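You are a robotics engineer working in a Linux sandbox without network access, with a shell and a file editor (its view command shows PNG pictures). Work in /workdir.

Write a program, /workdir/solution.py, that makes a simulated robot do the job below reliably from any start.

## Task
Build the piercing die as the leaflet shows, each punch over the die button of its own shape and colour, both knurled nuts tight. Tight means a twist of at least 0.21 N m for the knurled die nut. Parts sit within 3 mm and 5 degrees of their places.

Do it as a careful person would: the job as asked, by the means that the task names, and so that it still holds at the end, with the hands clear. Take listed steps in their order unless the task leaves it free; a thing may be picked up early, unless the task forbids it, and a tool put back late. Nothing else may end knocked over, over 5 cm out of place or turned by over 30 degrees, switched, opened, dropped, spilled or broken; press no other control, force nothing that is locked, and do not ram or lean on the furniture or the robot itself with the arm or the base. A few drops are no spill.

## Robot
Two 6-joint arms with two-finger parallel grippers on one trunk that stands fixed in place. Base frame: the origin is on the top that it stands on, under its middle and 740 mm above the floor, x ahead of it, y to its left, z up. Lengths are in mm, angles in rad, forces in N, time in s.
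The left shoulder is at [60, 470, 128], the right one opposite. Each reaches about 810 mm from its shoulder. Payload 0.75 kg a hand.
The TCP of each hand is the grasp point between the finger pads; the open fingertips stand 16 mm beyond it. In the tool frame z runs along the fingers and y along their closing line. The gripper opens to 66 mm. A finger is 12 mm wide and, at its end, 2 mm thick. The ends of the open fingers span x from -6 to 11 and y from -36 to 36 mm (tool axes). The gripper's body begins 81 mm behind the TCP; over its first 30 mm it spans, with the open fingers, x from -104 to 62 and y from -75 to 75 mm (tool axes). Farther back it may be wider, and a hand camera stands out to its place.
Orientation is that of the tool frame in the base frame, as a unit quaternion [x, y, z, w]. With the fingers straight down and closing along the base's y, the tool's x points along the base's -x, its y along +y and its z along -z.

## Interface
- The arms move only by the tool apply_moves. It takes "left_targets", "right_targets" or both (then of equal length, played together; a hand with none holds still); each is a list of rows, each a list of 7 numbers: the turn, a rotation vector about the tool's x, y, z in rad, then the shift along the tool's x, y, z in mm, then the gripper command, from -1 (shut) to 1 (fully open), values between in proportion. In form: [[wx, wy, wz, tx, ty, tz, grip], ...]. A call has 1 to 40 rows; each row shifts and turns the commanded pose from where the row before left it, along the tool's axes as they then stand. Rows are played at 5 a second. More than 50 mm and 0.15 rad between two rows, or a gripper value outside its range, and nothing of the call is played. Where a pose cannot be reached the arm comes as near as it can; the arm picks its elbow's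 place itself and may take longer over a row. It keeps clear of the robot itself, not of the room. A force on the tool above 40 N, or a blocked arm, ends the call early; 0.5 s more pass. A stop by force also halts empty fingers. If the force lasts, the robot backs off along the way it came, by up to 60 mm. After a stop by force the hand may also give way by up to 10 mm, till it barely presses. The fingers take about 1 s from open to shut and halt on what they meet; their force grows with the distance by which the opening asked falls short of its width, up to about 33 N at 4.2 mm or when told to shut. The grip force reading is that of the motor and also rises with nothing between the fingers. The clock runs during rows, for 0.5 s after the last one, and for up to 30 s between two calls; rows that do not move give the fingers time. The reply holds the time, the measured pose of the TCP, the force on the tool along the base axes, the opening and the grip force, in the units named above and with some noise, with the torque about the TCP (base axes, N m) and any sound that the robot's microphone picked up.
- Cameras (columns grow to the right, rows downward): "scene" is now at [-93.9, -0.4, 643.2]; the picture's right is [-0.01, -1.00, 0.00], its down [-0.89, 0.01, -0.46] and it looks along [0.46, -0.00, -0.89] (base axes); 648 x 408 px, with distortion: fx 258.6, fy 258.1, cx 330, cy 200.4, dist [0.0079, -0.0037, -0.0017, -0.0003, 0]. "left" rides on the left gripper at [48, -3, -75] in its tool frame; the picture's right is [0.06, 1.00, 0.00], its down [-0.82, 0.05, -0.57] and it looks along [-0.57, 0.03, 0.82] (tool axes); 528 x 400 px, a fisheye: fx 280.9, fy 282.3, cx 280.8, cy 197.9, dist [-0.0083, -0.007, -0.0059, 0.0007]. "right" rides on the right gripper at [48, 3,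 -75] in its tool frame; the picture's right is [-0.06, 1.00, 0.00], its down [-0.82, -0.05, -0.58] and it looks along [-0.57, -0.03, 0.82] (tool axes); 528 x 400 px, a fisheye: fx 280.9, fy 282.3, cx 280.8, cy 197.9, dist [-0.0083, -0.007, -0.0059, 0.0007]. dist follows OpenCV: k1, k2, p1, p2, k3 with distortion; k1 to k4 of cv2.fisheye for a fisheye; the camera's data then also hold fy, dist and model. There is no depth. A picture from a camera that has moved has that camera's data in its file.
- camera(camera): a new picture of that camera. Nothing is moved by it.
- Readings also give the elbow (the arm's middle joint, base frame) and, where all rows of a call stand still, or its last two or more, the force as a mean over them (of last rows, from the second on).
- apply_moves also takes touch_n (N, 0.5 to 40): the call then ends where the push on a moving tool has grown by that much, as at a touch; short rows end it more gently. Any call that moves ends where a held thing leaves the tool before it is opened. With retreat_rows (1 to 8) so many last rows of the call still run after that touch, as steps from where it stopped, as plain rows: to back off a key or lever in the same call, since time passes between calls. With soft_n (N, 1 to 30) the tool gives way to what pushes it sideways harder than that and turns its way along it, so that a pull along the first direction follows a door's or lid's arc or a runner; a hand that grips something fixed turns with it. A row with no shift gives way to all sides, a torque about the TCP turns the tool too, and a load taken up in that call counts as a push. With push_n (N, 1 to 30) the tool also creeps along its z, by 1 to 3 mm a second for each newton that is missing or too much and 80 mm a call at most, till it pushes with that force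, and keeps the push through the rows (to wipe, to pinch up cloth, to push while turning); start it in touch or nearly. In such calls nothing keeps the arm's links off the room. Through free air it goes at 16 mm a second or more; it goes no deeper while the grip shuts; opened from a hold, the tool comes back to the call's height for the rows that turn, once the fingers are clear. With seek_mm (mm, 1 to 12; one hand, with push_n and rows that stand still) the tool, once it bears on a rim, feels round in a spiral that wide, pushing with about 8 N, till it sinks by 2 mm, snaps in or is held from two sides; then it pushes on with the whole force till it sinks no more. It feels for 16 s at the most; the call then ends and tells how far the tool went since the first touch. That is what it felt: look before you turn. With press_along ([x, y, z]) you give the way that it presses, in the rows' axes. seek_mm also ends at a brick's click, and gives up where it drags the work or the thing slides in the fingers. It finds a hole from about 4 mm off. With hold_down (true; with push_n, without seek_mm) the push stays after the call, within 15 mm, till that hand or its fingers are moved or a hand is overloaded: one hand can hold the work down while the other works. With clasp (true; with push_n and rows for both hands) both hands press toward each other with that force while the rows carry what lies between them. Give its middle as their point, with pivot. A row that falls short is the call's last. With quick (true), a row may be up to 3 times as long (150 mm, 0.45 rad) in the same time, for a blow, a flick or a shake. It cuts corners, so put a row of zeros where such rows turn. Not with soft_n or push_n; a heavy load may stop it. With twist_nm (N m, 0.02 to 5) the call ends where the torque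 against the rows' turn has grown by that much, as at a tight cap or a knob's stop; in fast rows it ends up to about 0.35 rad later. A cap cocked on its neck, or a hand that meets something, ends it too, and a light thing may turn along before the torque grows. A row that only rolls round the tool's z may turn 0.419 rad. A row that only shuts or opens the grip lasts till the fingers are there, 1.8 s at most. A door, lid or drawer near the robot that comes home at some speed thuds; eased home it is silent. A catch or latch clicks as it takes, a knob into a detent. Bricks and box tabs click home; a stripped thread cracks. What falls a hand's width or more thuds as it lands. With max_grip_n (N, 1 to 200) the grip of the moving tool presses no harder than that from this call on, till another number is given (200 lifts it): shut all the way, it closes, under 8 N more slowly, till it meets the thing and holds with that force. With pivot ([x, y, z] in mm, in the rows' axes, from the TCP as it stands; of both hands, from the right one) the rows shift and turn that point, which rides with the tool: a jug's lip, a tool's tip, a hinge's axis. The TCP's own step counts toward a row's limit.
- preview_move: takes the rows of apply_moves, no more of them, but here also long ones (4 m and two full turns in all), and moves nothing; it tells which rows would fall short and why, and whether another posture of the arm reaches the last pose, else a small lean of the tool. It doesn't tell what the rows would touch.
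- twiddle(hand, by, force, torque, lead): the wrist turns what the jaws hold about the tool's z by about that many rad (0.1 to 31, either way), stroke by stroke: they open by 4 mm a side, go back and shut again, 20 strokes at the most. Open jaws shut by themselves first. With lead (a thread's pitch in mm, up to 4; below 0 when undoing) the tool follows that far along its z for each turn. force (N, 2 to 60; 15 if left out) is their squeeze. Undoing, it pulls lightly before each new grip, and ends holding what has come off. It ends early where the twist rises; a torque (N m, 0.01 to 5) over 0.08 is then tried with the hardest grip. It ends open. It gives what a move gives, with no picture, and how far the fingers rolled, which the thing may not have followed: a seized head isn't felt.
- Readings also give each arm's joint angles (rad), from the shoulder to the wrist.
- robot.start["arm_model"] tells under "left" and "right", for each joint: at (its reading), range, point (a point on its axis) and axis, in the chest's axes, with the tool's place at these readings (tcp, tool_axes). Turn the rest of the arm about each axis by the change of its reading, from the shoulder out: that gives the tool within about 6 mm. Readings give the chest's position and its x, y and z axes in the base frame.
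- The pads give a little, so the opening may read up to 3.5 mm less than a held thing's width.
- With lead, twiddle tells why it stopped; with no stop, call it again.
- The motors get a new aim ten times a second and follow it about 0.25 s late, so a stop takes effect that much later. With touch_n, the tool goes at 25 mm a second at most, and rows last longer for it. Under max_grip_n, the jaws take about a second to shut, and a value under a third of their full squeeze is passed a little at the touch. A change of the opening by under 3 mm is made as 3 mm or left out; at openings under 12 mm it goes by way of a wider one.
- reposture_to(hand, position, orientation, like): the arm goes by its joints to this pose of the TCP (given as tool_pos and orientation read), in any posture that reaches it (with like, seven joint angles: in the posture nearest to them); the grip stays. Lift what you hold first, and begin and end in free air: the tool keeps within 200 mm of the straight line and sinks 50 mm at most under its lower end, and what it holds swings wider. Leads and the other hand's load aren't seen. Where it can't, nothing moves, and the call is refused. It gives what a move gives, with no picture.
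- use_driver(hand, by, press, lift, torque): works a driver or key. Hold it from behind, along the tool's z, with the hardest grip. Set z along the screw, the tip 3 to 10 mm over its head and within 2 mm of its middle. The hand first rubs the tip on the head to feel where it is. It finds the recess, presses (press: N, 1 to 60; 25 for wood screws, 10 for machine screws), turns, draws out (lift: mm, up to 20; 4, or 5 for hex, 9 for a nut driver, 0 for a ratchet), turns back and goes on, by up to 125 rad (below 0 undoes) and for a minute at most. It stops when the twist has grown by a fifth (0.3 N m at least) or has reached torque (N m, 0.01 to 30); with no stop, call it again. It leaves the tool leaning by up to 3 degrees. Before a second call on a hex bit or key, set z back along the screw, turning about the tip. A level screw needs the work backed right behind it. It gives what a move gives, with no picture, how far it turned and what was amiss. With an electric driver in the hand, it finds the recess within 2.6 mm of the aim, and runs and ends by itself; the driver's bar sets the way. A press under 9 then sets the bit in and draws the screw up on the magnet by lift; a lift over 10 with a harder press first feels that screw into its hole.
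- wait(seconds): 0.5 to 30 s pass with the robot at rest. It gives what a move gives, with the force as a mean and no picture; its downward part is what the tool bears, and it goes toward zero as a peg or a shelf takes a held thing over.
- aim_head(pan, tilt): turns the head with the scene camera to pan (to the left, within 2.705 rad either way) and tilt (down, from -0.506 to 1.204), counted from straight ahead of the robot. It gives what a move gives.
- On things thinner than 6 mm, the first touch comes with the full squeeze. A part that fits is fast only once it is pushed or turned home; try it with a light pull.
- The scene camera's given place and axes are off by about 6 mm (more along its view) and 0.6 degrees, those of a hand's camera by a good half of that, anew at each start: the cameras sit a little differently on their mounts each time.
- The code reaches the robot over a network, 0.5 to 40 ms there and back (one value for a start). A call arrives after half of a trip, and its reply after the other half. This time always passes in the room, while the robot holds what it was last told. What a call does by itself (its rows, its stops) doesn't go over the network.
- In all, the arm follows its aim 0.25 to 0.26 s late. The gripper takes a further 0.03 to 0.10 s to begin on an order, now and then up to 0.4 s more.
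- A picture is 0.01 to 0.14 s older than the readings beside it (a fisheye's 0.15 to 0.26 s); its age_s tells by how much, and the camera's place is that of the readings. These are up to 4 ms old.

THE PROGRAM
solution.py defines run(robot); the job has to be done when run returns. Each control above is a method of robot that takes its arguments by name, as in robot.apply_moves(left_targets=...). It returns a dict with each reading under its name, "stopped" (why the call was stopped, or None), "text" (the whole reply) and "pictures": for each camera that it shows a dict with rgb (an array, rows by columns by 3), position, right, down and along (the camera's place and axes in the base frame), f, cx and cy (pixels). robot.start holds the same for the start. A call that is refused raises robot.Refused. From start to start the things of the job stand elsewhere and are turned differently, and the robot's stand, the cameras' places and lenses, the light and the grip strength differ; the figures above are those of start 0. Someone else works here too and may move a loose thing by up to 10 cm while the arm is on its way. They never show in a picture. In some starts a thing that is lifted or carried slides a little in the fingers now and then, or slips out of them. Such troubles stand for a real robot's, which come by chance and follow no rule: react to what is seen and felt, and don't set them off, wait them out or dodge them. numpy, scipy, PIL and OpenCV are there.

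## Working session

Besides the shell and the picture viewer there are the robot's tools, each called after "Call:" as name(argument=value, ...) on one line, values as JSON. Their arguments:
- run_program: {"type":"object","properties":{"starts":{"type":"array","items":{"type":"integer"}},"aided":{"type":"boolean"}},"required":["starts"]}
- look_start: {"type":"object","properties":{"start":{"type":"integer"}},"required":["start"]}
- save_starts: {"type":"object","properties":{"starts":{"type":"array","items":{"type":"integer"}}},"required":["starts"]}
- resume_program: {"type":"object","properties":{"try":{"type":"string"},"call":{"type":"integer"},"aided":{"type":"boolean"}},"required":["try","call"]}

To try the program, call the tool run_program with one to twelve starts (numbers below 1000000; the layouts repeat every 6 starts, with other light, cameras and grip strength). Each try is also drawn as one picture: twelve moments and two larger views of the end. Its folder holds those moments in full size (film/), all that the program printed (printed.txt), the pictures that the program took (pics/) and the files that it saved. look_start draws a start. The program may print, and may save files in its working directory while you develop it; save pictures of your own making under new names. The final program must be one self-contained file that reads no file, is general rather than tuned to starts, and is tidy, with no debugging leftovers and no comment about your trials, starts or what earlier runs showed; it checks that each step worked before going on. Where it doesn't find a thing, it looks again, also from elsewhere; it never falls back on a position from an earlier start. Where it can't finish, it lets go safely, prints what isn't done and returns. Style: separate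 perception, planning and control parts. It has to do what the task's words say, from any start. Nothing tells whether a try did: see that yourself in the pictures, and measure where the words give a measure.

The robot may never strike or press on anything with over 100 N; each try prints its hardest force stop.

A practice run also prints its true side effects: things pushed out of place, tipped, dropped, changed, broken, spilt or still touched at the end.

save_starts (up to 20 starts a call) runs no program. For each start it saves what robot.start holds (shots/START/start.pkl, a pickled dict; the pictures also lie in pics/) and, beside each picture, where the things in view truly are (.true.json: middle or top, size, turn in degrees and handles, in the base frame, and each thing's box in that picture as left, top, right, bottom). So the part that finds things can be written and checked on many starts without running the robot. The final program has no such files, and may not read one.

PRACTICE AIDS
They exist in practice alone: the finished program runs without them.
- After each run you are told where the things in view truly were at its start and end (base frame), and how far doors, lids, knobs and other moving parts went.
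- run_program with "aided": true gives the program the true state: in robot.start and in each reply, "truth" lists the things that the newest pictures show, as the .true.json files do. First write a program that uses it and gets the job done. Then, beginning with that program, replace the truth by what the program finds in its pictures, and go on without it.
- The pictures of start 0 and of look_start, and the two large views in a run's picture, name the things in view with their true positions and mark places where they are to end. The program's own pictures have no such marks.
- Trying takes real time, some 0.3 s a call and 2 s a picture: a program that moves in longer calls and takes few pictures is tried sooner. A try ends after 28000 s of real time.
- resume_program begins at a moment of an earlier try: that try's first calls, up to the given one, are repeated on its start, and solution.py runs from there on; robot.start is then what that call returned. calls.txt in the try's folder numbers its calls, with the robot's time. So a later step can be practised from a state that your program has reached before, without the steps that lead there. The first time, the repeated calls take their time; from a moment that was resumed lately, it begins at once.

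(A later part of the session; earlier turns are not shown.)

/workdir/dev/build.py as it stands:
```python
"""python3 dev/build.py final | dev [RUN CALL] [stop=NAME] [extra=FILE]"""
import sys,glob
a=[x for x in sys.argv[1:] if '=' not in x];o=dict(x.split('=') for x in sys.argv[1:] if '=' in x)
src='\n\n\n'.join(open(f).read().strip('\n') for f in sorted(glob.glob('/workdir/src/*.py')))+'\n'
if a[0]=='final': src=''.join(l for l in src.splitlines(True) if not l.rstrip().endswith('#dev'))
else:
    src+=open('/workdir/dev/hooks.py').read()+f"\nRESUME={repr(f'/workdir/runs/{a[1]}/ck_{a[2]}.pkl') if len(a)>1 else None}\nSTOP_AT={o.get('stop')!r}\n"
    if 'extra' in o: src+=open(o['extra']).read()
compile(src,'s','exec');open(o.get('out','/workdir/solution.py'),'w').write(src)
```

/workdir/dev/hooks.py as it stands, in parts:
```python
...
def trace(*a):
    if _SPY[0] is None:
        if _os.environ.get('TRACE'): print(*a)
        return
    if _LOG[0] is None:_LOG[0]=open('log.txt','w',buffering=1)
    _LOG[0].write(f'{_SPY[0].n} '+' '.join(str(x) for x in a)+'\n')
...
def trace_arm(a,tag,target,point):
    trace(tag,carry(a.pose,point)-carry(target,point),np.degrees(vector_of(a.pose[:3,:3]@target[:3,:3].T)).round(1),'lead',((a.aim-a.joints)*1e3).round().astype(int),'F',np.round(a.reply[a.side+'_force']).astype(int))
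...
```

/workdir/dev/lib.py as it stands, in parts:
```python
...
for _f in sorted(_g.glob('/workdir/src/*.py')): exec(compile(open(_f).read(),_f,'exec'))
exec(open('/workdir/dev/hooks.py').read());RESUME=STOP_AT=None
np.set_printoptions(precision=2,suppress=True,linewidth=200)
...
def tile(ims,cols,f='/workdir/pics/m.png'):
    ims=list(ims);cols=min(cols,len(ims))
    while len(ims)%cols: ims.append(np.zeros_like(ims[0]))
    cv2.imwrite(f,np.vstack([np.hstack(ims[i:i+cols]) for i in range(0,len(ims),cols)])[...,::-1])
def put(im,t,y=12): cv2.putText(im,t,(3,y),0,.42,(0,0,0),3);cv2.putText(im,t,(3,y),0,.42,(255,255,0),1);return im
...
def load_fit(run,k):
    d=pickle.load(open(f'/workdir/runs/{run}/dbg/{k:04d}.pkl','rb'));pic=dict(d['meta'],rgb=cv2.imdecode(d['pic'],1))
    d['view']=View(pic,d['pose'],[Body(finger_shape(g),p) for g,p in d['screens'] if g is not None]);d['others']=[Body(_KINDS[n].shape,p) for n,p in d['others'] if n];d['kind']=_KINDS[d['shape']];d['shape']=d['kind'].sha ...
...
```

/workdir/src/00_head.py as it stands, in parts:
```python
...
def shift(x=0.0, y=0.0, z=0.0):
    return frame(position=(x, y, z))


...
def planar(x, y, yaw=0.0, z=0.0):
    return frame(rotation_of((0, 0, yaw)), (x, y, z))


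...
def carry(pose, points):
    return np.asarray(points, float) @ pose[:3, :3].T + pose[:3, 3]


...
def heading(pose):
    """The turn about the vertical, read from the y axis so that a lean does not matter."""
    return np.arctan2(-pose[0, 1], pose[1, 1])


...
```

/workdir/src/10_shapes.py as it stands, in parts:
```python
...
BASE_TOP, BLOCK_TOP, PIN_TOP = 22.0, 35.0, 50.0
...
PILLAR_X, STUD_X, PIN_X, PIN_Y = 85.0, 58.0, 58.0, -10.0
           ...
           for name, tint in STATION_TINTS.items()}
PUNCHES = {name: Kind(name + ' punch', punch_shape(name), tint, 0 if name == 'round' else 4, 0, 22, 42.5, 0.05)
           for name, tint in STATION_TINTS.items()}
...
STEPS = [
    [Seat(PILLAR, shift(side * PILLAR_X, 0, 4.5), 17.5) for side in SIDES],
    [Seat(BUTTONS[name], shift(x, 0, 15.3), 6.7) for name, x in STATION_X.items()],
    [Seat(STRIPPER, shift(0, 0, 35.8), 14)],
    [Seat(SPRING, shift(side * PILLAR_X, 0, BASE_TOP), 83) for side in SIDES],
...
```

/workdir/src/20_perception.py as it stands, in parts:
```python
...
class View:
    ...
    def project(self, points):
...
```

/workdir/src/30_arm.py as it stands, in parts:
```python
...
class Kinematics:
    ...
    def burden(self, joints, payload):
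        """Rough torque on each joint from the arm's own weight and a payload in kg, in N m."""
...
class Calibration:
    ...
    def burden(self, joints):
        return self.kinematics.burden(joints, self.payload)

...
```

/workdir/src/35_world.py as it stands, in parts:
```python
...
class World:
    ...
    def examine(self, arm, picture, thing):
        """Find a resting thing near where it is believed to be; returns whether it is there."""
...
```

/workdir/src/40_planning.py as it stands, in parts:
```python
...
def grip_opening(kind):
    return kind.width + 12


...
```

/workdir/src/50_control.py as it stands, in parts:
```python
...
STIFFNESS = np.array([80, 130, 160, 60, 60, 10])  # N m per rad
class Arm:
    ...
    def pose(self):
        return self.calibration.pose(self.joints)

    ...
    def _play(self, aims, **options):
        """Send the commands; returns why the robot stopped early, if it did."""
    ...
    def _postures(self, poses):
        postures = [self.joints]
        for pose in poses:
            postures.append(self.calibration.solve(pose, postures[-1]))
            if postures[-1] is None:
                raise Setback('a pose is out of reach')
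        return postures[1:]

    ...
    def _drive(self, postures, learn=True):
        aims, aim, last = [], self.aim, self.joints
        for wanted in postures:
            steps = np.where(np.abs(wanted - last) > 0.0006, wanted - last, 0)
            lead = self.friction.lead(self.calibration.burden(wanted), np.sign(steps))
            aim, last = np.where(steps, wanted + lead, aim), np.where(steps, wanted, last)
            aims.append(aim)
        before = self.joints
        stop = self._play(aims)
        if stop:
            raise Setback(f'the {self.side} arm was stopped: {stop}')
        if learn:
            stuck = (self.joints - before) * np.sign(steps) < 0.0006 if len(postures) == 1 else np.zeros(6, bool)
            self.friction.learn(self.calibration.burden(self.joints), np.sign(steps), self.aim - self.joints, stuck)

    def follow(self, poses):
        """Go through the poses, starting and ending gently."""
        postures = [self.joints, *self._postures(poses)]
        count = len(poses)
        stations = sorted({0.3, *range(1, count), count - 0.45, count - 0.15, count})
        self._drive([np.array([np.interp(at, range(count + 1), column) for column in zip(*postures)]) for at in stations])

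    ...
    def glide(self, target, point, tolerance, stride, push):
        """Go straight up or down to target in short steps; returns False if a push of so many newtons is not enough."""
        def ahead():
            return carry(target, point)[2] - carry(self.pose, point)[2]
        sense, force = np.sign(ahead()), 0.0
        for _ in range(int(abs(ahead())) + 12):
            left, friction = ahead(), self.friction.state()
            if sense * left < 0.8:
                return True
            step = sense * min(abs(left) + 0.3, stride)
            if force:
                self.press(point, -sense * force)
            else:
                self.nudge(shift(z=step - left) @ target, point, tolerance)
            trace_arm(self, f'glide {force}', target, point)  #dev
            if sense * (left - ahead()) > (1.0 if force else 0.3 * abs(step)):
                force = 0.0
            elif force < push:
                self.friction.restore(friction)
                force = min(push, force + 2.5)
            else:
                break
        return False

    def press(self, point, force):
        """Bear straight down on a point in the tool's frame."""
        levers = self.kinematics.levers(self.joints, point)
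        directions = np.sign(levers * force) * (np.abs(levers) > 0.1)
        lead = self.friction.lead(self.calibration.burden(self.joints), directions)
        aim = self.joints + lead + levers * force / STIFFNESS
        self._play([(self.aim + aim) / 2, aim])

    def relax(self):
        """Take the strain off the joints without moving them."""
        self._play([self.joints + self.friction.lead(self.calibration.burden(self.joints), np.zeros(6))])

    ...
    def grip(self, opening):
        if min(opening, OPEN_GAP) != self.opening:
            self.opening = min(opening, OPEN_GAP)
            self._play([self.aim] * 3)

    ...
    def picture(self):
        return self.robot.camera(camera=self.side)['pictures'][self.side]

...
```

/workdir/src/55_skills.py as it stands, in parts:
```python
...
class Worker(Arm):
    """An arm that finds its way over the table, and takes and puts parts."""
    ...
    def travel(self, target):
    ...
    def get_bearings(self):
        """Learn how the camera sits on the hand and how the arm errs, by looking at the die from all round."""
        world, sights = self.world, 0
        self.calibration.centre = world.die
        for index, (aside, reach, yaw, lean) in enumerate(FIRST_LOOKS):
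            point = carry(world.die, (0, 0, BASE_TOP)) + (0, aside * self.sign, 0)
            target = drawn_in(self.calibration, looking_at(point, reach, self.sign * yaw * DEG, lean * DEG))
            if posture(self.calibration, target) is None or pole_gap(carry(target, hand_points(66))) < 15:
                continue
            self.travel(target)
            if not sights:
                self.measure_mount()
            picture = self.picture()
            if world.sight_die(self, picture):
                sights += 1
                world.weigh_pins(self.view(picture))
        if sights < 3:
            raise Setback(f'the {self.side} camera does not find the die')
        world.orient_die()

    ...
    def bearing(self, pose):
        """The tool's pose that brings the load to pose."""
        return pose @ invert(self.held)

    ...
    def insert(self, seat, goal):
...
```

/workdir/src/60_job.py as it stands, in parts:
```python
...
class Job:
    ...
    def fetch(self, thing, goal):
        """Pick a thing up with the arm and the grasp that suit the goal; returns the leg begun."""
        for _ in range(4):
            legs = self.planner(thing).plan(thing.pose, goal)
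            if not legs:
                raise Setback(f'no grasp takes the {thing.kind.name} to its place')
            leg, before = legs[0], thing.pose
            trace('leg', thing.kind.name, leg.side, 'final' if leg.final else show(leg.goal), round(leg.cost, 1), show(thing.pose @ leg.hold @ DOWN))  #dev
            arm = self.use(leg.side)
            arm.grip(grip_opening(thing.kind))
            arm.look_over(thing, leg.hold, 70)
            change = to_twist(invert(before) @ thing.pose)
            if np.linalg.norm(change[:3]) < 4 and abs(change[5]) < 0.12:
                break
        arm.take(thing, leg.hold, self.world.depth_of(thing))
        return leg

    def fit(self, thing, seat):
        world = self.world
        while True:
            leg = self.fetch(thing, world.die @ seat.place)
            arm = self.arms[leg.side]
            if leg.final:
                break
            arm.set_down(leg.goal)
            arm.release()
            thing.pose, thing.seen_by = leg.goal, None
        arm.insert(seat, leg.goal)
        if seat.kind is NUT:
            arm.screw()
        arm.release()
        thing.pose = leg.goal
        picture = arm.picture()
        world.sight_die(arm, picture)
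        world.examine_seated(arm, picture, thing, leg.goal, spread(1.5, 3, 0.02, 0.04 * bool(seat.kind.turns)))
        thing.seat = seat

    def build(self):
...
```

View /workdir/runs/012_start3/film.png

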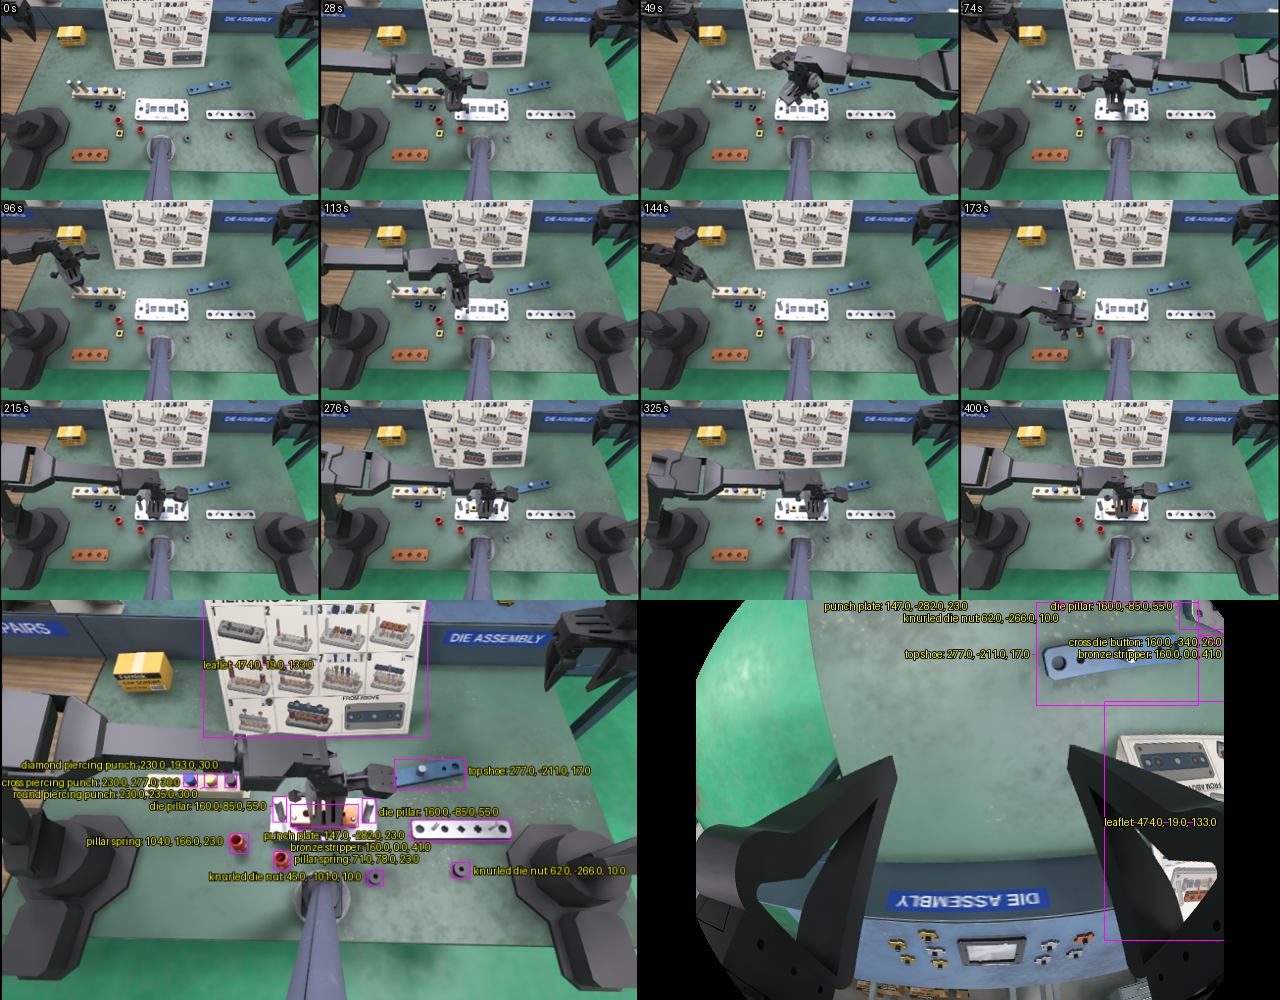

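```bash
cd /workdir && python3 - <<'E'
p='src/60_job.py';s=open(p).read()
s=s.replace("""            arm.grip(grip_opening(thing.kind))
""","")
open(p,'w').write(s)
p='src/55_skills.py';s=open(p).read()
s=s.replace("""            self.travel(target)
        if not self.world.examine(""","""            self.travel(target)
        self.grip(grip_opening(thing.kind))
        if not self.world.examine(""")
open(p,'w').write(s)
E
python3 dev/build.py dev 011_start3 288 stop=nut
```

```text
(no output)
```

Call:
resume_program(try="011_start3", call=288, aided=true)

```text
start 3: the program ran to its end; ended at 528 s after 196 calls; force stops 0; side effects: none; picture: runs/013_start3/film.png
truly, at the start (base frame, mm): die pillar middle [230.0, 355.0, 56.0], turned -90.0 degrees; die pillar middle [230.0, 317.0, 56.0], turned -90.0 degrees; round die button middle [58.0, 159.0, 10.0], turned -92.0 degrees; diamond die button middle [170.0, 209.0, 10.0], turned -110.0 degrees; cross die button middle [183.0, 268.0, 10.0], turned -85.0 degrees; bronze stripper middle [-21.0, 260.0, 5.0], turned -89.0 degrees; pillar spring middle [104.0, 166.0, 23.0], turned -75.0 degrees; pillar spring middle [71.0, 78.0, 23.0], turned -91.0 degrees; punch plate middle [147.0, -282.0, 23.0], turned -89.0 degrees; round piercing punch middle [230.0, 235.0, 30.0], turned -90.0 degrees; diamond piercing punch middle [230.0, 193.0, 30.0], turned -90.0 degrees; cross piercing punch middle [230.0, 277.0, 30.0], turned -90.0 degrees; top shoe middle [277.0, -211.0, 17.0], turned -76.0 degrees; knurled die nut middle [45.0, -101.0, 10.0], turned 76.0 degrees; knurled die nut middle [62.0, -266.0, 10.0], turned 110.0 degrees; screw carton middle [545.0, 460.0, 30.0], turned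 -85.0 degrees
truly, at the end (base frame, mm): die pillar middle [159.0, -85.0, 55.0], turned -134.0 degrees; die pillar middle [159.0, 85.0, 55.0], turned -107.0 degrees; diamond die button middle [160.0, -1.0, 25.0], turned -180.0 degrees; cross die button middle [160.0, -34.0, 27.0], turned 0.0 degrees; bronze stripper middle [160.0, 0.0, 42.0], turned -90.0 degrees; pillar spring middle [159.0, 85.0, 45.0], turned -76.0 degrees; pillar spring middle [159.0, -85.0, 45.0], turned -91.0 degrees; punch plate middle [159.0, 1.0, 90.0], turned -90.0 degrees; round piercing punch middle [230.0, 235.0, 30.0], turned -90.0 degrees; diamond piercing punch middle [230.0, 193.0, 30.0], turned -90.0 degrees; cross piercing punch middle [230.0, 277.0, 30.0], turned -90.0 degrees; top shoe middle [277.0, -211.0, 17.0], turned -76.0 degrees; knurled die nut middle [45.0, -101.0, 10.0], turned 76.0 degrees; knurled die nut middle [62.0, -266.0, 10.0], turned 110.0 degrees; leaflet middle [474.0, 19.0, 133.0], turned -86.0 degrees; screw carton middle [545.0, 460.0, 30.0], turned -85.0 degrees
    ~~~~~~~~~^^
  File "solution.py", line 1881, in build
    self.fit(*self.next_pair(left))
    ~~~~~~~~^^^^^^^^^^^^^^^^^^^^^^^
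  File "solution.py", line 1857, in fit
    leg = self.fetch(thing, world.die @ seat.place)
  File "solution.py", line 1843, in fetch
    raise Setback(f'no grasp takes the {thing.kind.name} to its place')
<run_path>.Setback: no grasp takes the round punch to its place

END 484 514s
```

```bash
cd /workdir && cut -c1-190 runs/013_start3/log.txt | grep -v "examine" | head -150
```

```text
288 CHECKPOINT stripper robot 0s real 292s
288 leg stripper left final 0.0 [-20.7 266.5  19.    0.    0.  -89.5]
292 fit#1 stripper 0.89 276 [ 0.9  0.9 -1.  -0.1 -0.   0. ]
294 fit#2 stripper 0.82 272 [ 0.6  0.6 -1.  -0.1  0.   0. ]
298 fit#3 stripper 0.79 272 [-0.1 -0.2  0.5  0.   0.  -0. ]
302 grasp [ 0.84  0.09 -0.35] [-0.3 -0.2 -0. ] lead [ -7 -11  -3  25  11 -23] F [-2 -9 -4]
304 gap 41.7
306 fit#4 held stripper 0.74 270 [-0.2  1.   0.5 -0.  -0.  -0.2]
309 fit#5 held stripper 0.76 270 [0.2 0.  0.  0.2 0.1 0.4]
309 fit#6 die 0.86 109 [-0.1  0.1 -0.5  0.  -0.  -0. ]
312 fit#7 held stripper 0.71 270 [ 0.2  0.1  0.7  0.5 -0.1 -0.1]
312 fit#8 die 0.94 125 [ 0.1 -0.3  0.4 -0.1  0.  -0. ]
314 poised [-0.36 -0.11 -0.5 ] [ 0.2 -0.1 -0. ] lead [ 3 12 -3  0  4  6] F [ 1 -3  2]
315 glide 0.0 [-0.59  0.29  4.51] [ 0.2 -0.1  0. ] lead [ 3 16 -9  0 10  4] F [ 1 -3  2]
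316 glide 0.0 [0.1  0.55 2.25] [ 0.4 -0.1  0.2] lead [ 4 14 -9 -1  3  3] F [ 0 10  0]
317 glide 0.0 [ 0.48  0.36 -0.43] [ 0.5 -0.1 -0.2] lead [ 5 13 -9  0  4 -4] F [-1  7  0]
318 glide 0.0 [-0.36  0.15  6.1 ] [ 0.1 -0.1  0. ] lead [ 5 11 -5 -2  7  6] F [ 2 -5  3]
319 glide 0.0 [-0.18 -0.18  5.45] [ 0.1 -0.1  0. ] lead [ 5 22 -5 -2  1  6] F [-2 11  5]
320 glide 2.5 [-0.14 -0.18  5.45] [ 0.1 -0.   0. ] lead [ 0 23  0  5 12  2] F [ 1 -6  8]
321 glide 5 [-0.08 -0.12  5.37] [ 0.1  0.  -0. ] lead [-1 32  5  6 12  2] F [ 0  3 10]
321 down [0.4  0.24 2.37] [ 0.1  0.  -0. ] lead [-1 32  5  6 12  2] F [ 0  3 10]
326 fit#9 die 0.94 205 [-0.  -0.5  1.3 -0.1 -0.  -0. ]
326 fit#10 seated stripper 0.74 273 [-0.1  0.9  3.6  0.1 -0.3 -0.5]
326 TRUTH die pillar [160.0, -85.0, 55.0] [4.0, 105.0] -134.0 0
326 TRUTH round die button [160.0, 33.0, 25.0] [15.0, 36.0] -180.0 5
326 TRUTH diamond die button [160.0, -1.0, 25.0] [14.0, 36.0] -180.0 6
326 TRUTH cross die button [160.0, -34.0, 27.0] [17.0, 37.0] 0.0 0
326 TRUTH bronze stripper [160.0, 0.0, 42.0] [36.0, 47.0] -90.0 0
326 CHECKPOINT spring robot 373s real 337s
326 costs [[0.5, 0.4], [2.7, 2.7]]
326 leg spring left final 0.4 [104.9 171.6  46.    0.    0.  -75. ]
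330 fit#11 spring 0.64 204 [-0.8  0.2 -0.1  0.   0.   0. ]
332 fit#12 spring 0.63 208 [ 0.5  0.7  0.2  0.   0.1 -0. ]
336 fit#13 spring 0.54 209 [ 0.   0.1  1.   0.1  0.1 -0. ]
340 grasp [ 1.75 -0.48  1.52] [-0.3 -0.2  0.1] lead [-1 -6 -4  1 16  1] F [  0 -11  -5]
342 gap 27.0
344 fit#14 held spring 0.54 209 [-0.1  0.   0.9 -0.1  0.1  0. ]
347 fit#15 held spring 0.55 209 [-0.   0.   0.2 -0.3 -0.   0. ]
347 fit#16 die 0.91 253 [-0.3  0.1 -0.3  0.1  0.   0. ]
349 fit#17 held spring 0.58 209 [-0.   0.1  0.1 -0.   0.1 -0. ]
349 fit#18 die 0.92 246 [-0.2 -0.4 -0.4  0.   0.  -0. ]
355 poised [ 0.94 -0.66  0.19] [ 0.2 -0.1  0.1] lead [ 4 21 -7 -4 12 10] F [1 0 6]
356 glide 0.0 [-1.18 -0.43  6.05] [0.3 0.4 0.5] lead [ 4 23 -8  2 14  5] F [ 1 -1  4]
357 glide 0.0 [0.08 1.1  2.05] [ 1.2  0.2 -0.2] lead [ 4 17 -7 -5 10  2] F [-2  7 -1]
358 glide 0.0 [0.53 0.38 1.27] [ 0.1 -0.2  0.3] lead [  3 -16  -2  -2   2   7] F [  6 -16   2]
359 glide 0.0 [-1.12 -0.28 -0.07] [-0.1  0.2 -0.1] lead [ 3 23 -7 -1  9  3] F [ 0 -1  6]
360 glide 0.0 [ 0.17 -0.31 76.77] [0.4 0.3 0.3] lead [ 3 21 -7 -2  6  5] F [ 0 -1  5]
361 glide 0.0 [ 0.26 -0.8  71.42] [0.3 0.3 0. ] lead [ 3 16  2 -2  1  1] F [ 2 -2  7]
362 glide 0.0 [ 0.09 -0.24 67.82] [0.3 0.3 0. ] lead [ 3 16  4 -2 -3  1] F [ 0 -3  5]
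363 glide 0.0 [-0.36  0.44 61.2 ] [ 0.   0.4 -0.3] lead [ 4 15 -3 -4  5  8] F [ 1 -5  5]
364 glide 0.0 [ 1.18 -0.41 55.82] [0.4 0.  0.2] lead [ 3 20 -4  0  6  2] F [ 0 -1  6]
365 glide 0.0 [-0.1   0.09 50.22] [ 0.3  0.  -0. ] lead [ 5 19  0 -1  3  3] F [ 2 -3  5]
366 glide 0.0 [-0.44  0.1  44.4 ] [-0.1 -0.  -0.1] lead [ 4 18 -2 -1  5  3] F [ 3 -4  6]
367 glide 0.0 [ 0.14 -0.11 38.46] [ 0.4 -0.  -0.2] lead [ 5 19 -3 -3  6  7] F [0 0 5]
368 glide 0.0 [ 0.37 -0.04 33.21] [ 0.4 -0.1 -0.1] lead [ 5 14  5 -3 -2 10] F [ 2 -2  6]
369 glide 0.0 [ 0.43  0.15 28.3 ] [-0.1 -0.1 -0.1] lead [ 6 14  2 -3  2 12] F [ 1 -2  7]
370 glide 0.0 [ 0.16  0.67 22.31] [0.4 0.1 0.2] lead [ 6 19 -1  2  4  7] F [ 2 -2  7]
371 glide 0.0 [ 0.44  0.86 15.6 ] [-0.1 -0.1  0.1] lead [ 6 18 -2  4  7  2] F [ 3 -3  6]
372 glide 0.0 [ 0.94 -0.18  9.91] [-0.  -0.1 -0. ] lead [ 7 20 -5  4 11  2] F [ 4 -2  7]
373 glide 0.0 [0.55 0.94 6.23] [ 0.5  0.  -0. ] lead [ 7 23 -6  7  3  2] F [2 9 7]
374 glide 0.0 [ 0.94 -0.36  2.49] [-0.2 -0.1  0.1] lead [ 8 23  5  7  1  2] F [ 5 -7 16]
375 glide 0.0 [ 1.14 -0.35  2.25] [-0.3 -0.1  0.1] lead [ 9 28  4 10  3  0] F [ 4 -2 17]
376 glide 2.5 [ 1.1  -0.39  1.94] [-0.3  0.   0.1] lead [ 2 29  6  1  9  6] F [  4 -11  17]
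377 glide 5 [ 1.03 -0.6   1.77] [-0.4  0.   0.2] lead [ 1 37  9  3 10  5] F [ 2 -4 16]
377 down [-0.08 -0.88 -1.23] [-0.4  0.   0.2] lead [ 1 37  9  3 10  5] F [ 2 -4 16]
382 fit#19 die 0.9 304 [ 0.2 -0.   0.6 -0.  -0.   0. ]
382 fit#20 seated spring 0.74 171 [-0.2  0.9  2.5 -0.6 -0.6  0. ]
382 TRUTH pillar spring [160.0, 85.0, 45.0] [22.0, 67.0] -76.0 0
382 CHECKPOINT spring robot 426s real 395s
382 leg spring left final 2.7 [ 70.4  89.5  47.6 -13.1 -17.  -74.2]
385 fit#21 spring 0.73 210 [-0.1  1.1  0.4  0.   0.  -0. ]
387 fit#22 spring 0.63 212 [ 0.5  0.2 -0.3  0.   0.   0. ]
391 fit#23 spring 0.59 213 [-0.2 -0.2  0.1  0.   0.  -0. ]
395 grasp [ 0.71 -0.29  0.68] [-0.1 -0.2 -0.1] lead [ -2 -12  -4  11  13  -9] F [  1 -14  -4]
397 gap 26.3
399 fit#24 held spring 0.57 209 [-0.  -0.3  0.4  0.4 -0.2 -0. ]
402 fit#25 held spring 0.54 209 [-0.  -0.  -1.   1.   0.2 -0. ]
402 fit#26 die 0.92 111 [-0.6  0.2  0.  -0.   0.  -0. ]
404 fit#27 held spring 0.55 208 [ 0.1 -0.3  0.1 -0.6 -0.2  0. ]
404 fit#28 die 0.91 107 [-0.  -0.9  0.4 -0.1  0.   0. ]
410 poised [ 0.37  1.64 -0.29] [ 0.4 -0.8  0.2] lead [  0 -24  -8   2   7  -4] F [  4 -17  -1]
411 glide 0.0 [0.   0.66 5.61] [ 0.3 -0.8  0.2] lead [-1 20 -9  6  1 -6] F [0 2 3]
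412 glide 0.0 [-1.17 -0.24  2.93] [ 0.3 -0.3  0.5] lead [ 0 18 -8 -1  2  0] F [-1  4  3]
413 glide 0.0 [-0.73 -0.33 -0.16] [ 0.6 -0.5  0.2] lead [ 0 17 -8 -3  4 -3] F [-2 13 -1]
414 glide 0.0 [ 0.39 -0.53 78.95] [ 0.5 -0.6  0.1] lead [ 0 15  4 -1 -8 -3] F [ 1 -4  5]
415 glide 0.0 [ 0.4  -0.02 73.48] [ 0.1 -0.7  0.1] lead [ -1 -25  -1   1  -3   3] F [  4 -24   1]
416 glide 0.0 [-1.1  -0.75 70.43] [-0.4  0.1  0.2] lead [ -4 -22  -1   3  -1  -7] F [  3 -24   2]
417 glide 0.0 [ 0.85 -0.28 66.32] [-0.1 -0.3  0. ] lead [-3 21 -5 -1  4 -5] F [0 1 4]
418 glide 0.0 [-0.81 -0.47 62.63] [0.1 0.2 0.1] lead [-3 21 -5  1  5 -5] F [ 0 -3  5]
419 glide 0.0 [ 0.69 -0.22 55.72] [ 0.3 -0.1  0.1] lead [-2 15  5 -1 -7 -5] F [ 0 -4  5]
420 glide 0.0 [ 0.42 -0.23 50.76] [ 0.2 -0.1  0. ] lead [-2 14  3  5 -5 -5] F [ 1 -4  6]
421 glide 0.0 [ 0.23  0.4  44.64] [-0.1  0.1  0.4] lead [-2 14 -2  5 -1 -4] F [ 1 -6  5]
422 glide 0.0 [-0.46  0.62 36.44] [ 0.5  0.1 -0. ] lead [-2 17 -6  2  1 -2] F [-3  7  1]
423 glide 0.0 [ 0.5  -0.49 31.47] [ 0.1  0.1 -0.1] lead [-1 13  8 -3 -6  3] F [ 1 -3  6]
424 glide 0.0 [ 0.59 -0.27 26.66] [-0.2  0.  -0.1] lead [ 0 13  5 -3 -3  5] F [ 0 -5  4]
425 glide 0.0 [ 0.21  0.88 17.88] [0.5 0.3 0.2] lead [ 0 15  0  4  2  1] F [-1  8  2]
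426 glide 0.0 [ 0.06  0.38 11.78] [ 0.1  0.3 -0.1] lead [ 1 12  7  2 -4  0] F [ 2 -5  5]
427 glide 0.0 [0.55 0.62 4.66] [ 0.3  0.3 -0.2] lead [ 2 16  0  2  5  3] F [ 1 -4  5]
428 glide 0.0 [ 0.84 -0.09  3.87] [ 0.1  0.3 -0.2] lead [ 2 25 -2  5  0  3] F [ 0  9 10]
429 glide 2.5 [ 0.74 -0.31  3.79] [ 0.1  0.3 -0.2] lead [ 1 27 11  1 10  2] F [  2 -12  14]
430 glide 5 [ 0.6  -0.43  3.68] [ 0.   0.2 -0.3] lead [ 1 39 16  1 14  4] F [  3 -16  18]
430 down [-0.12 -0.76  0.68] [ 0.   0.2 -0.3] lead [ 1 39 16  1 14  4] F [  3 -16  18]
435 fit#29 die 0.93 113 [-0.1 -0.   0.3 -0.   0.  -0. ]
435 fit#30 seated spring 0.71 164 [-0.8 -0.   1.4 -0.2 -0.1  0. ]
435 CHECKPOINT punch plate robot 476s real 452s
435 leg punch plate right final 0.2 [ 142.6 -269.4   19.5    0.    -0.    90.7]
441 fit#31 punch plate 0.85 410 [ 1.3 -0.6  0.5 -0.1  0.  -0.2]
443 fit#32 punch plate 0.75 403 [ 0.4  0.4 -0.7 -0.1  0.2 -0.2]
447 fit#33 punch plate 0.72 375 [-0.  -0.1 -0.2  0.3  0.1  0.1]
451 grasp [0.44 0.33 0.02] [-0.2 -0.  -0.1] lead [15 -1 -5 11 10 12] F [-1 -3  4]
453 gap 39.8
455 fit#34 held punch plate 0.68 373 [ 0.2 -0.7  0.8  1.   0.1  0.6]
458 fit#35 held punch plate 0.61 373 [ 0.1 -0.1 -0.5 -0.5  0.1 -0. ]
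458 fit#36 die 0.97 72 [-0.2 -0.9 -0.5 -0.1 -0.  -0.1]
461 fit#37 held punch plate 0.6 372 [ 0.1 -0.   0.1  0.  -0.3 -0.3]
461 fit#38 die 0.62 125 [ 0.3  0.1 -0.1  0.   0.   0. ]
467 poised [ 0.69 -0.05 -1.52] [-0.3 -0.2  0. ] lead [ -4 -16 -21   7   3   7] F [ -4 -16  -7]
468 glide 0.0 [-0.2   0.17  2.97] [-0.5  0.1 -0. ] lead [ -4 -16 -22  13   5   6] F [ -2 -13  -6]
469 glide 0.0 [-1.18  0.62  0.37] [ 0.2  0.2 -0. ] lead [ -5 -66 -18  10   6   7] F [ 6 26 -5]
470 glide 0.0 [ 0.23 -0.02 32.44] [-0.2  0.3 -0.1] lead [ -3 -15 -20   8   5   6] F [-2 -8 -4]
471 glide 0.0 [ 0.43  0.44 28.13] [-0.1  0.3 -0.1] lead [ -3 -17 -11   8   0   4] F [0 2 0]
472 glide 0.0 [ 0.33 -0.14 24.87] [-0.   0.3 -0.1] lead [ -3 -17  -9   8  -5   3] F [0 1 1]
473 glide 0.0 [ 0.58 -0.52 16.41] [ 0.1  0.2 -0.1] lead [ -3 -20 -19  10   8   1] F [ 1  5 -1]
474 glide 0.0 [ 0.08  0.77 12.98] [0.2 0.2 0. ] lead [  4 -11 -21   8   7   3] F [ 0 -2  0]
475 glide 0.0 [-0.15  0.34  8.35] [-0.3  0.4  0. ] lead [  4 -13 -21   8   8   3] F [ 1 -6 -2]
476 glide 0.0 [0.13 0.43 3.49] [-0.   0.1  0.1] lead [  3 -14 -13   8   5   3] F [1 3 2]
477 glide 0.0 [0.13 0.34 3.31] [-0.1  0.1  0.1] lead [  3 -14  -1   8 -10  15] F [ 3 10 11]
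478 glide 2.5 [0.13 0.47 3.26] [-0.   0.1  0. ] lead [ -1  -4 -10  10   9   5] F [ 4 10 11]
479 glide 5 [0.23 0.48 3.19] [-0.   0.1  0. ] lead [-1  5 -5 10  7  7] F [ 4 12 15]
479 down [-0.95  1.1   0.19] [-0.   0.1  0. ] lead [-1  5 -5 10  7  7] F [ 4 12 15]
484 fit#39 die 0.89 205 [-0.4 -0.4  0.3  0.   0.   0. ]
484 fit#40 seated punch plate 0.75 358 [-1.7  0.2  1.6 -0.2  0.5  0.1]
484 TRUTH punch plate [159.0, 1.0, 90.0] [67.0, 113.0] -90.0 0
484 CHECKPOINT round punch robot 528s real 512s
484 Traceback (most recent call last):
  File "solution.py", line 1944, in run
    _SPY[0]=Spy(robot,int(RESUME.split('_')[-1][:-4]));job=_U(open(RESUME,'rb')).load();RESUMED(job)
                                                                                        ~~~~~~~^^^^^
  File "solution.py", line 1950, in RESUMED
    def RESUMED(job): job.build()
                      ~~~~~~~~~^^
  File "solution.py", line 1881, in build
    self.fit(*self.next_pair(left))
    ~~~~~~~~^^^^^^^^^^^^^^^^^^^^^^^
  File "solution.py", line 1857, in fit
    leg = self.fetch(thing, world.die @ seat.place)
  File "solution.py", line 1843, in fetch
    raise Setback(f'no grasp takes the {thing.kind.name} to its place')
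<run_path>.Setback: no grasp takes the round punch to its place
```

```bash
cd /workdir && cat > /tmp/v.py <<'E'
import sys;sys.path.insert(0,'/workdir/dev')
from lib import *
ims=[]
for k,x in((2,0),(3,0),(5,0),(12,0),(43,0),(53,34)):
    d=load_fit('011_start3',k);v=d['view'];c=v.project(carry(d['fit'],np.array([[x,0,22.]])))[0];r=55 if k>40 else 70;s=450/(2*r)
    im=cv2.warpAffine(v.picture['rgb'],np.array([[s,0,225-s*c[0]],[0,s,225-s*c[1]]]),(450,450),flags=cv2.INTER_CUBIC);ims.append(put(im,str(k)))
tile(ims,3)
E
python3 /tmp/v.py
```

```text
(no output)
```

View /workdir/pics/m.png

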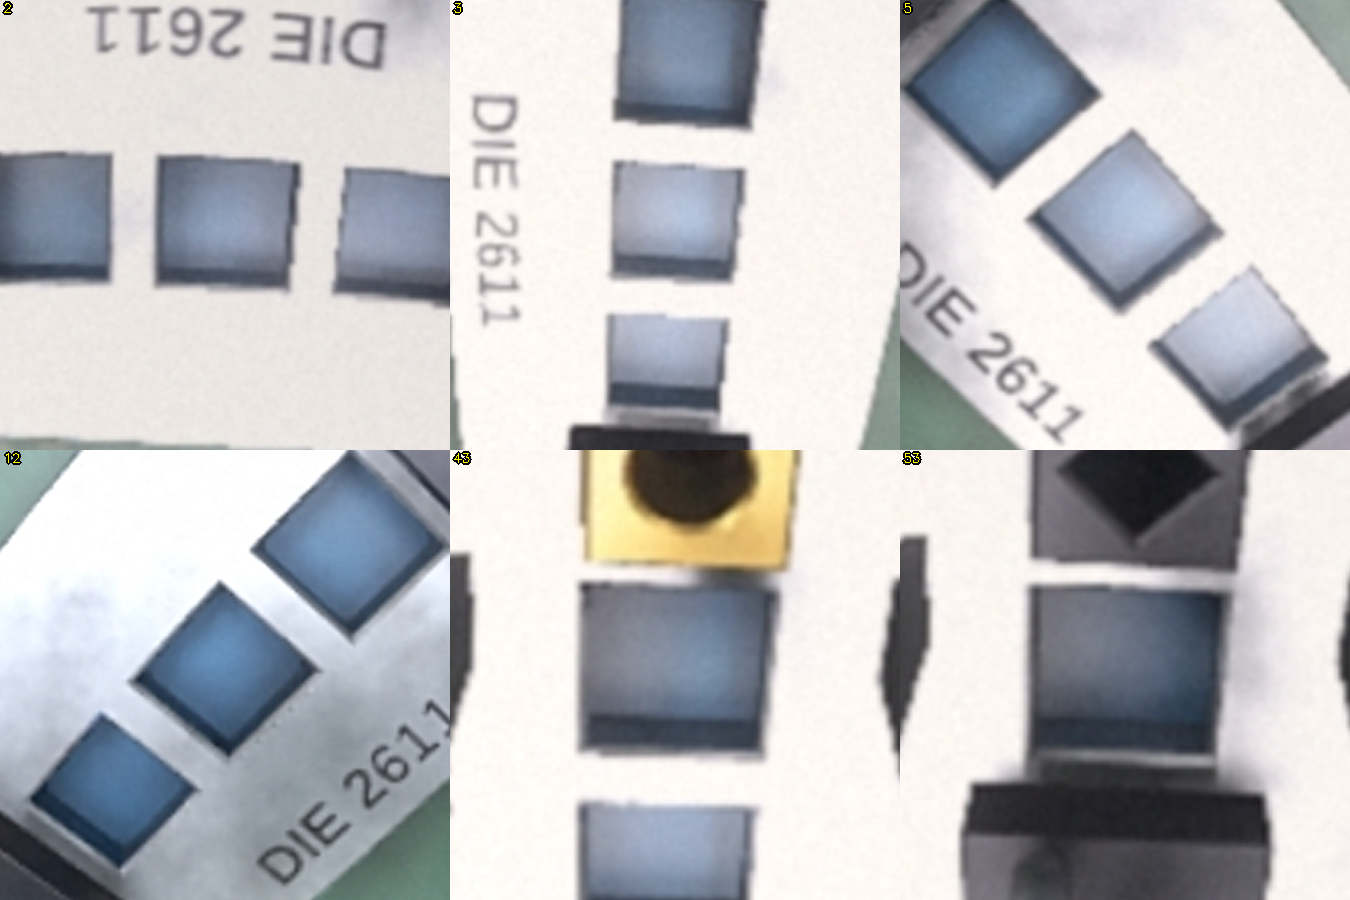

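```bash
cd /workdir && python3 - <<'E'
p='src/10_shapes.py';s=open(p).read()
s=s.replace("shift(side * PILLAR_X, 0, 4.5), 17.5)","shift(side * PILLAR_X, 0, 4), 18)").replace("shift(x, 0, 15.3), 6.7)","shift(x, 0, 14), 8)").replace("shift(0, 0, 35.8), 14)","shift(0, 0, BLOCK_TOP), 15)")
s=s.replace("0, 22, 42.5, 0.05)","0, 22, 43, 0.05)")
open(p,'w').write(s)
p='src/50_control.py';s=open(p).read()
old=s[s.index("    def press("):s.index("    def relax(")]
new='''    def press(self, target, point, force):
        """Bear straight down on a point in the tool's frame, keeping over target."""
        level = shift(z=carry(self.pose, point)[2] - carry(target, point)[2]) @ target
        levers = self.kinematics.levers(self.joints, point)
        directions = np.sign(levers * force) * (np.abs(levers) > 0.1)
        lead = self.friction.lead(self.calibration.burden(self.joints), directions)
        aim = self._postures([level])[0] + lead + levers * force / STIFFNESS
        self._play([(self.aim + aim) / 2, aim, aim, aim])

'''
s=s.replace(old,new).replace("self.press(point, -sense * force)","self.press(target, point, -sense * force)")
s=s.replace("stations = sorted({0.3, *range(1, count), count - 0.45, count - 0.15, count})","stations = [0.3, *range(1, count), count - 0.45, count - 0.15, count]")
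s=s.replace("        stop = self._play(aims)\n","        stop = self._play(aims + aims[-1:] * (2 if len(aims) > 1 else 1))\n")
open(p,'w').write(s)
p='src/60_job.py';s=open(p).read()
s=s.replace("""        thing.seat = seat
""","""        thing.pose, thing.seat = planar(*thing.pose[:2, 3], heading(thing.pose), seat.place[2, 3]), seat
""")
open(p,'w').write(s)
E
cat > /tmp/x1.py <<'E'
def _tr(name):
    for t in _SPY[0].truth or ():
        if t['name'].startswith(name.split()[0]) and name.split()[1] in t['name']: trace('   truth',t['centre'],t['foot_top_z'],t['yaw'],t['tilt'])
_rel=Worker.release
def _release(self):
    if 'button' in self.load.kind.name:
        foot=self.held[:3,3];T=self.bearing(planar(*self.load.pose[:2,3],heading(self.load.pose),14))
        for F in (7.5,10,12.5,15,17.5,20,22.5,25):
            self.press(T,foot,F);trace_arm(self,f'press {F}',T,foot);trace('   mean',self.reply.get(self.side+'_mean force'));self.picture();_tr(self.load.kind.name)
            if self.reply['stopped']:break
    _rel(self)
Worker.release=_release
E
python3 dev/build.py dev 011_start3 152 stop=nut extra=/tmp/x1.py
```

```text
(no output)
```

Call:
resume_program(try="011_start3", call=152, aided=true)

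```text
start 3: the program ran to its end; ended at 835 s after 566 calls; force stops 3, the hardest at 46 N; side effects: none; picture: runs/014_start3/film.png
truly, at the start (base frame, mm): die pillar middle [230.0, 355.0, 56.0], turned -90.0 degrees; die pillar middle [230.0, 317.0, 56.0], turned -90.0 degrees; round die button middle [58.0, 159.0, 10.0], turned -92.0 degrees; diamond die button middle [170.0, 209.0, 10.0], turned -110.0 degrees; cross die button middle [183.0, 268.0, 10.0], turned -85.0 degrees; bronze stripper middle [-21.0, 260.0, 5.0], turned -89.0 degrees; pillar spring middle [104.0, 166.0, 23.0], turned -75.0 degrees; pillar spring middle [71.0, 78.0, 23.0], turned -91.0 degrees; punch plate middle [147.0, -282.0, 23.0], turned -89.0 degrees; round piercing punch middle [230.0, 235.0, 30.0], turned -90.0 degrees; diamond piercing punch middle [230.0, 193.0, 30.0], turned -90.0 degrees; cross piercing punch middle [230.0, 277.0, 30.0], turned -90.0 degrees; top shoe middle [277.0, -211.0, 17.0], turned -76.0 degrees; knurled die nut middle [45.0, -101.0, 10.0], turned 76.0 degrees; knurled die nut middle [62.0, -266.0, 10.0], turned 110.0 degrees; screw carton middle [545.0, 460.0, 30.0], turned -85.0 degrees
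truly, at the end (base frame, mm): die pillar middle [160.0, -84.0, 55.0], turned -130.0 degrees; die pillar middle [160.0, 86.0, 55.0], turned -104.0 degrees; bronze stripper middle [160.0, 0.0, 41.0], turned -90.0 degrees; pillar spring middle [160.0, 86.0, 45.0], turned -76.0 degrees; pillar spring middle [160.0, -84.0, 45.0], turned -89.0 degrees; punch plate middle [160.0, 1.0, 90.0], turned -90.0 degrees; round piercing punch middle [160.0, 35.0, 64.0], turned -119.0 degrees; diamond piercing punch middle [160.0, 1.0, 64.0], turned -90.0 degrees; cross piercing punch middle [159.0, -33.0, 64.0], turned -90.0 degrees; top shoe middle [160.0, 2.0, 106.0], turned -90.0 degrees; knurled die nut middle [45.0, -101.0, 10.0], turned 76.0 degrees; knurled die nut middle [62.0, -266.0, 10.0], turned 110.0 degrees; leaflet middle [474.0, 19.0, 133.0], turned -86.0 degrees; screw carton middle [545.0, 460.0, 30.0], turned -85.0 degrees
END 718 1055s
```

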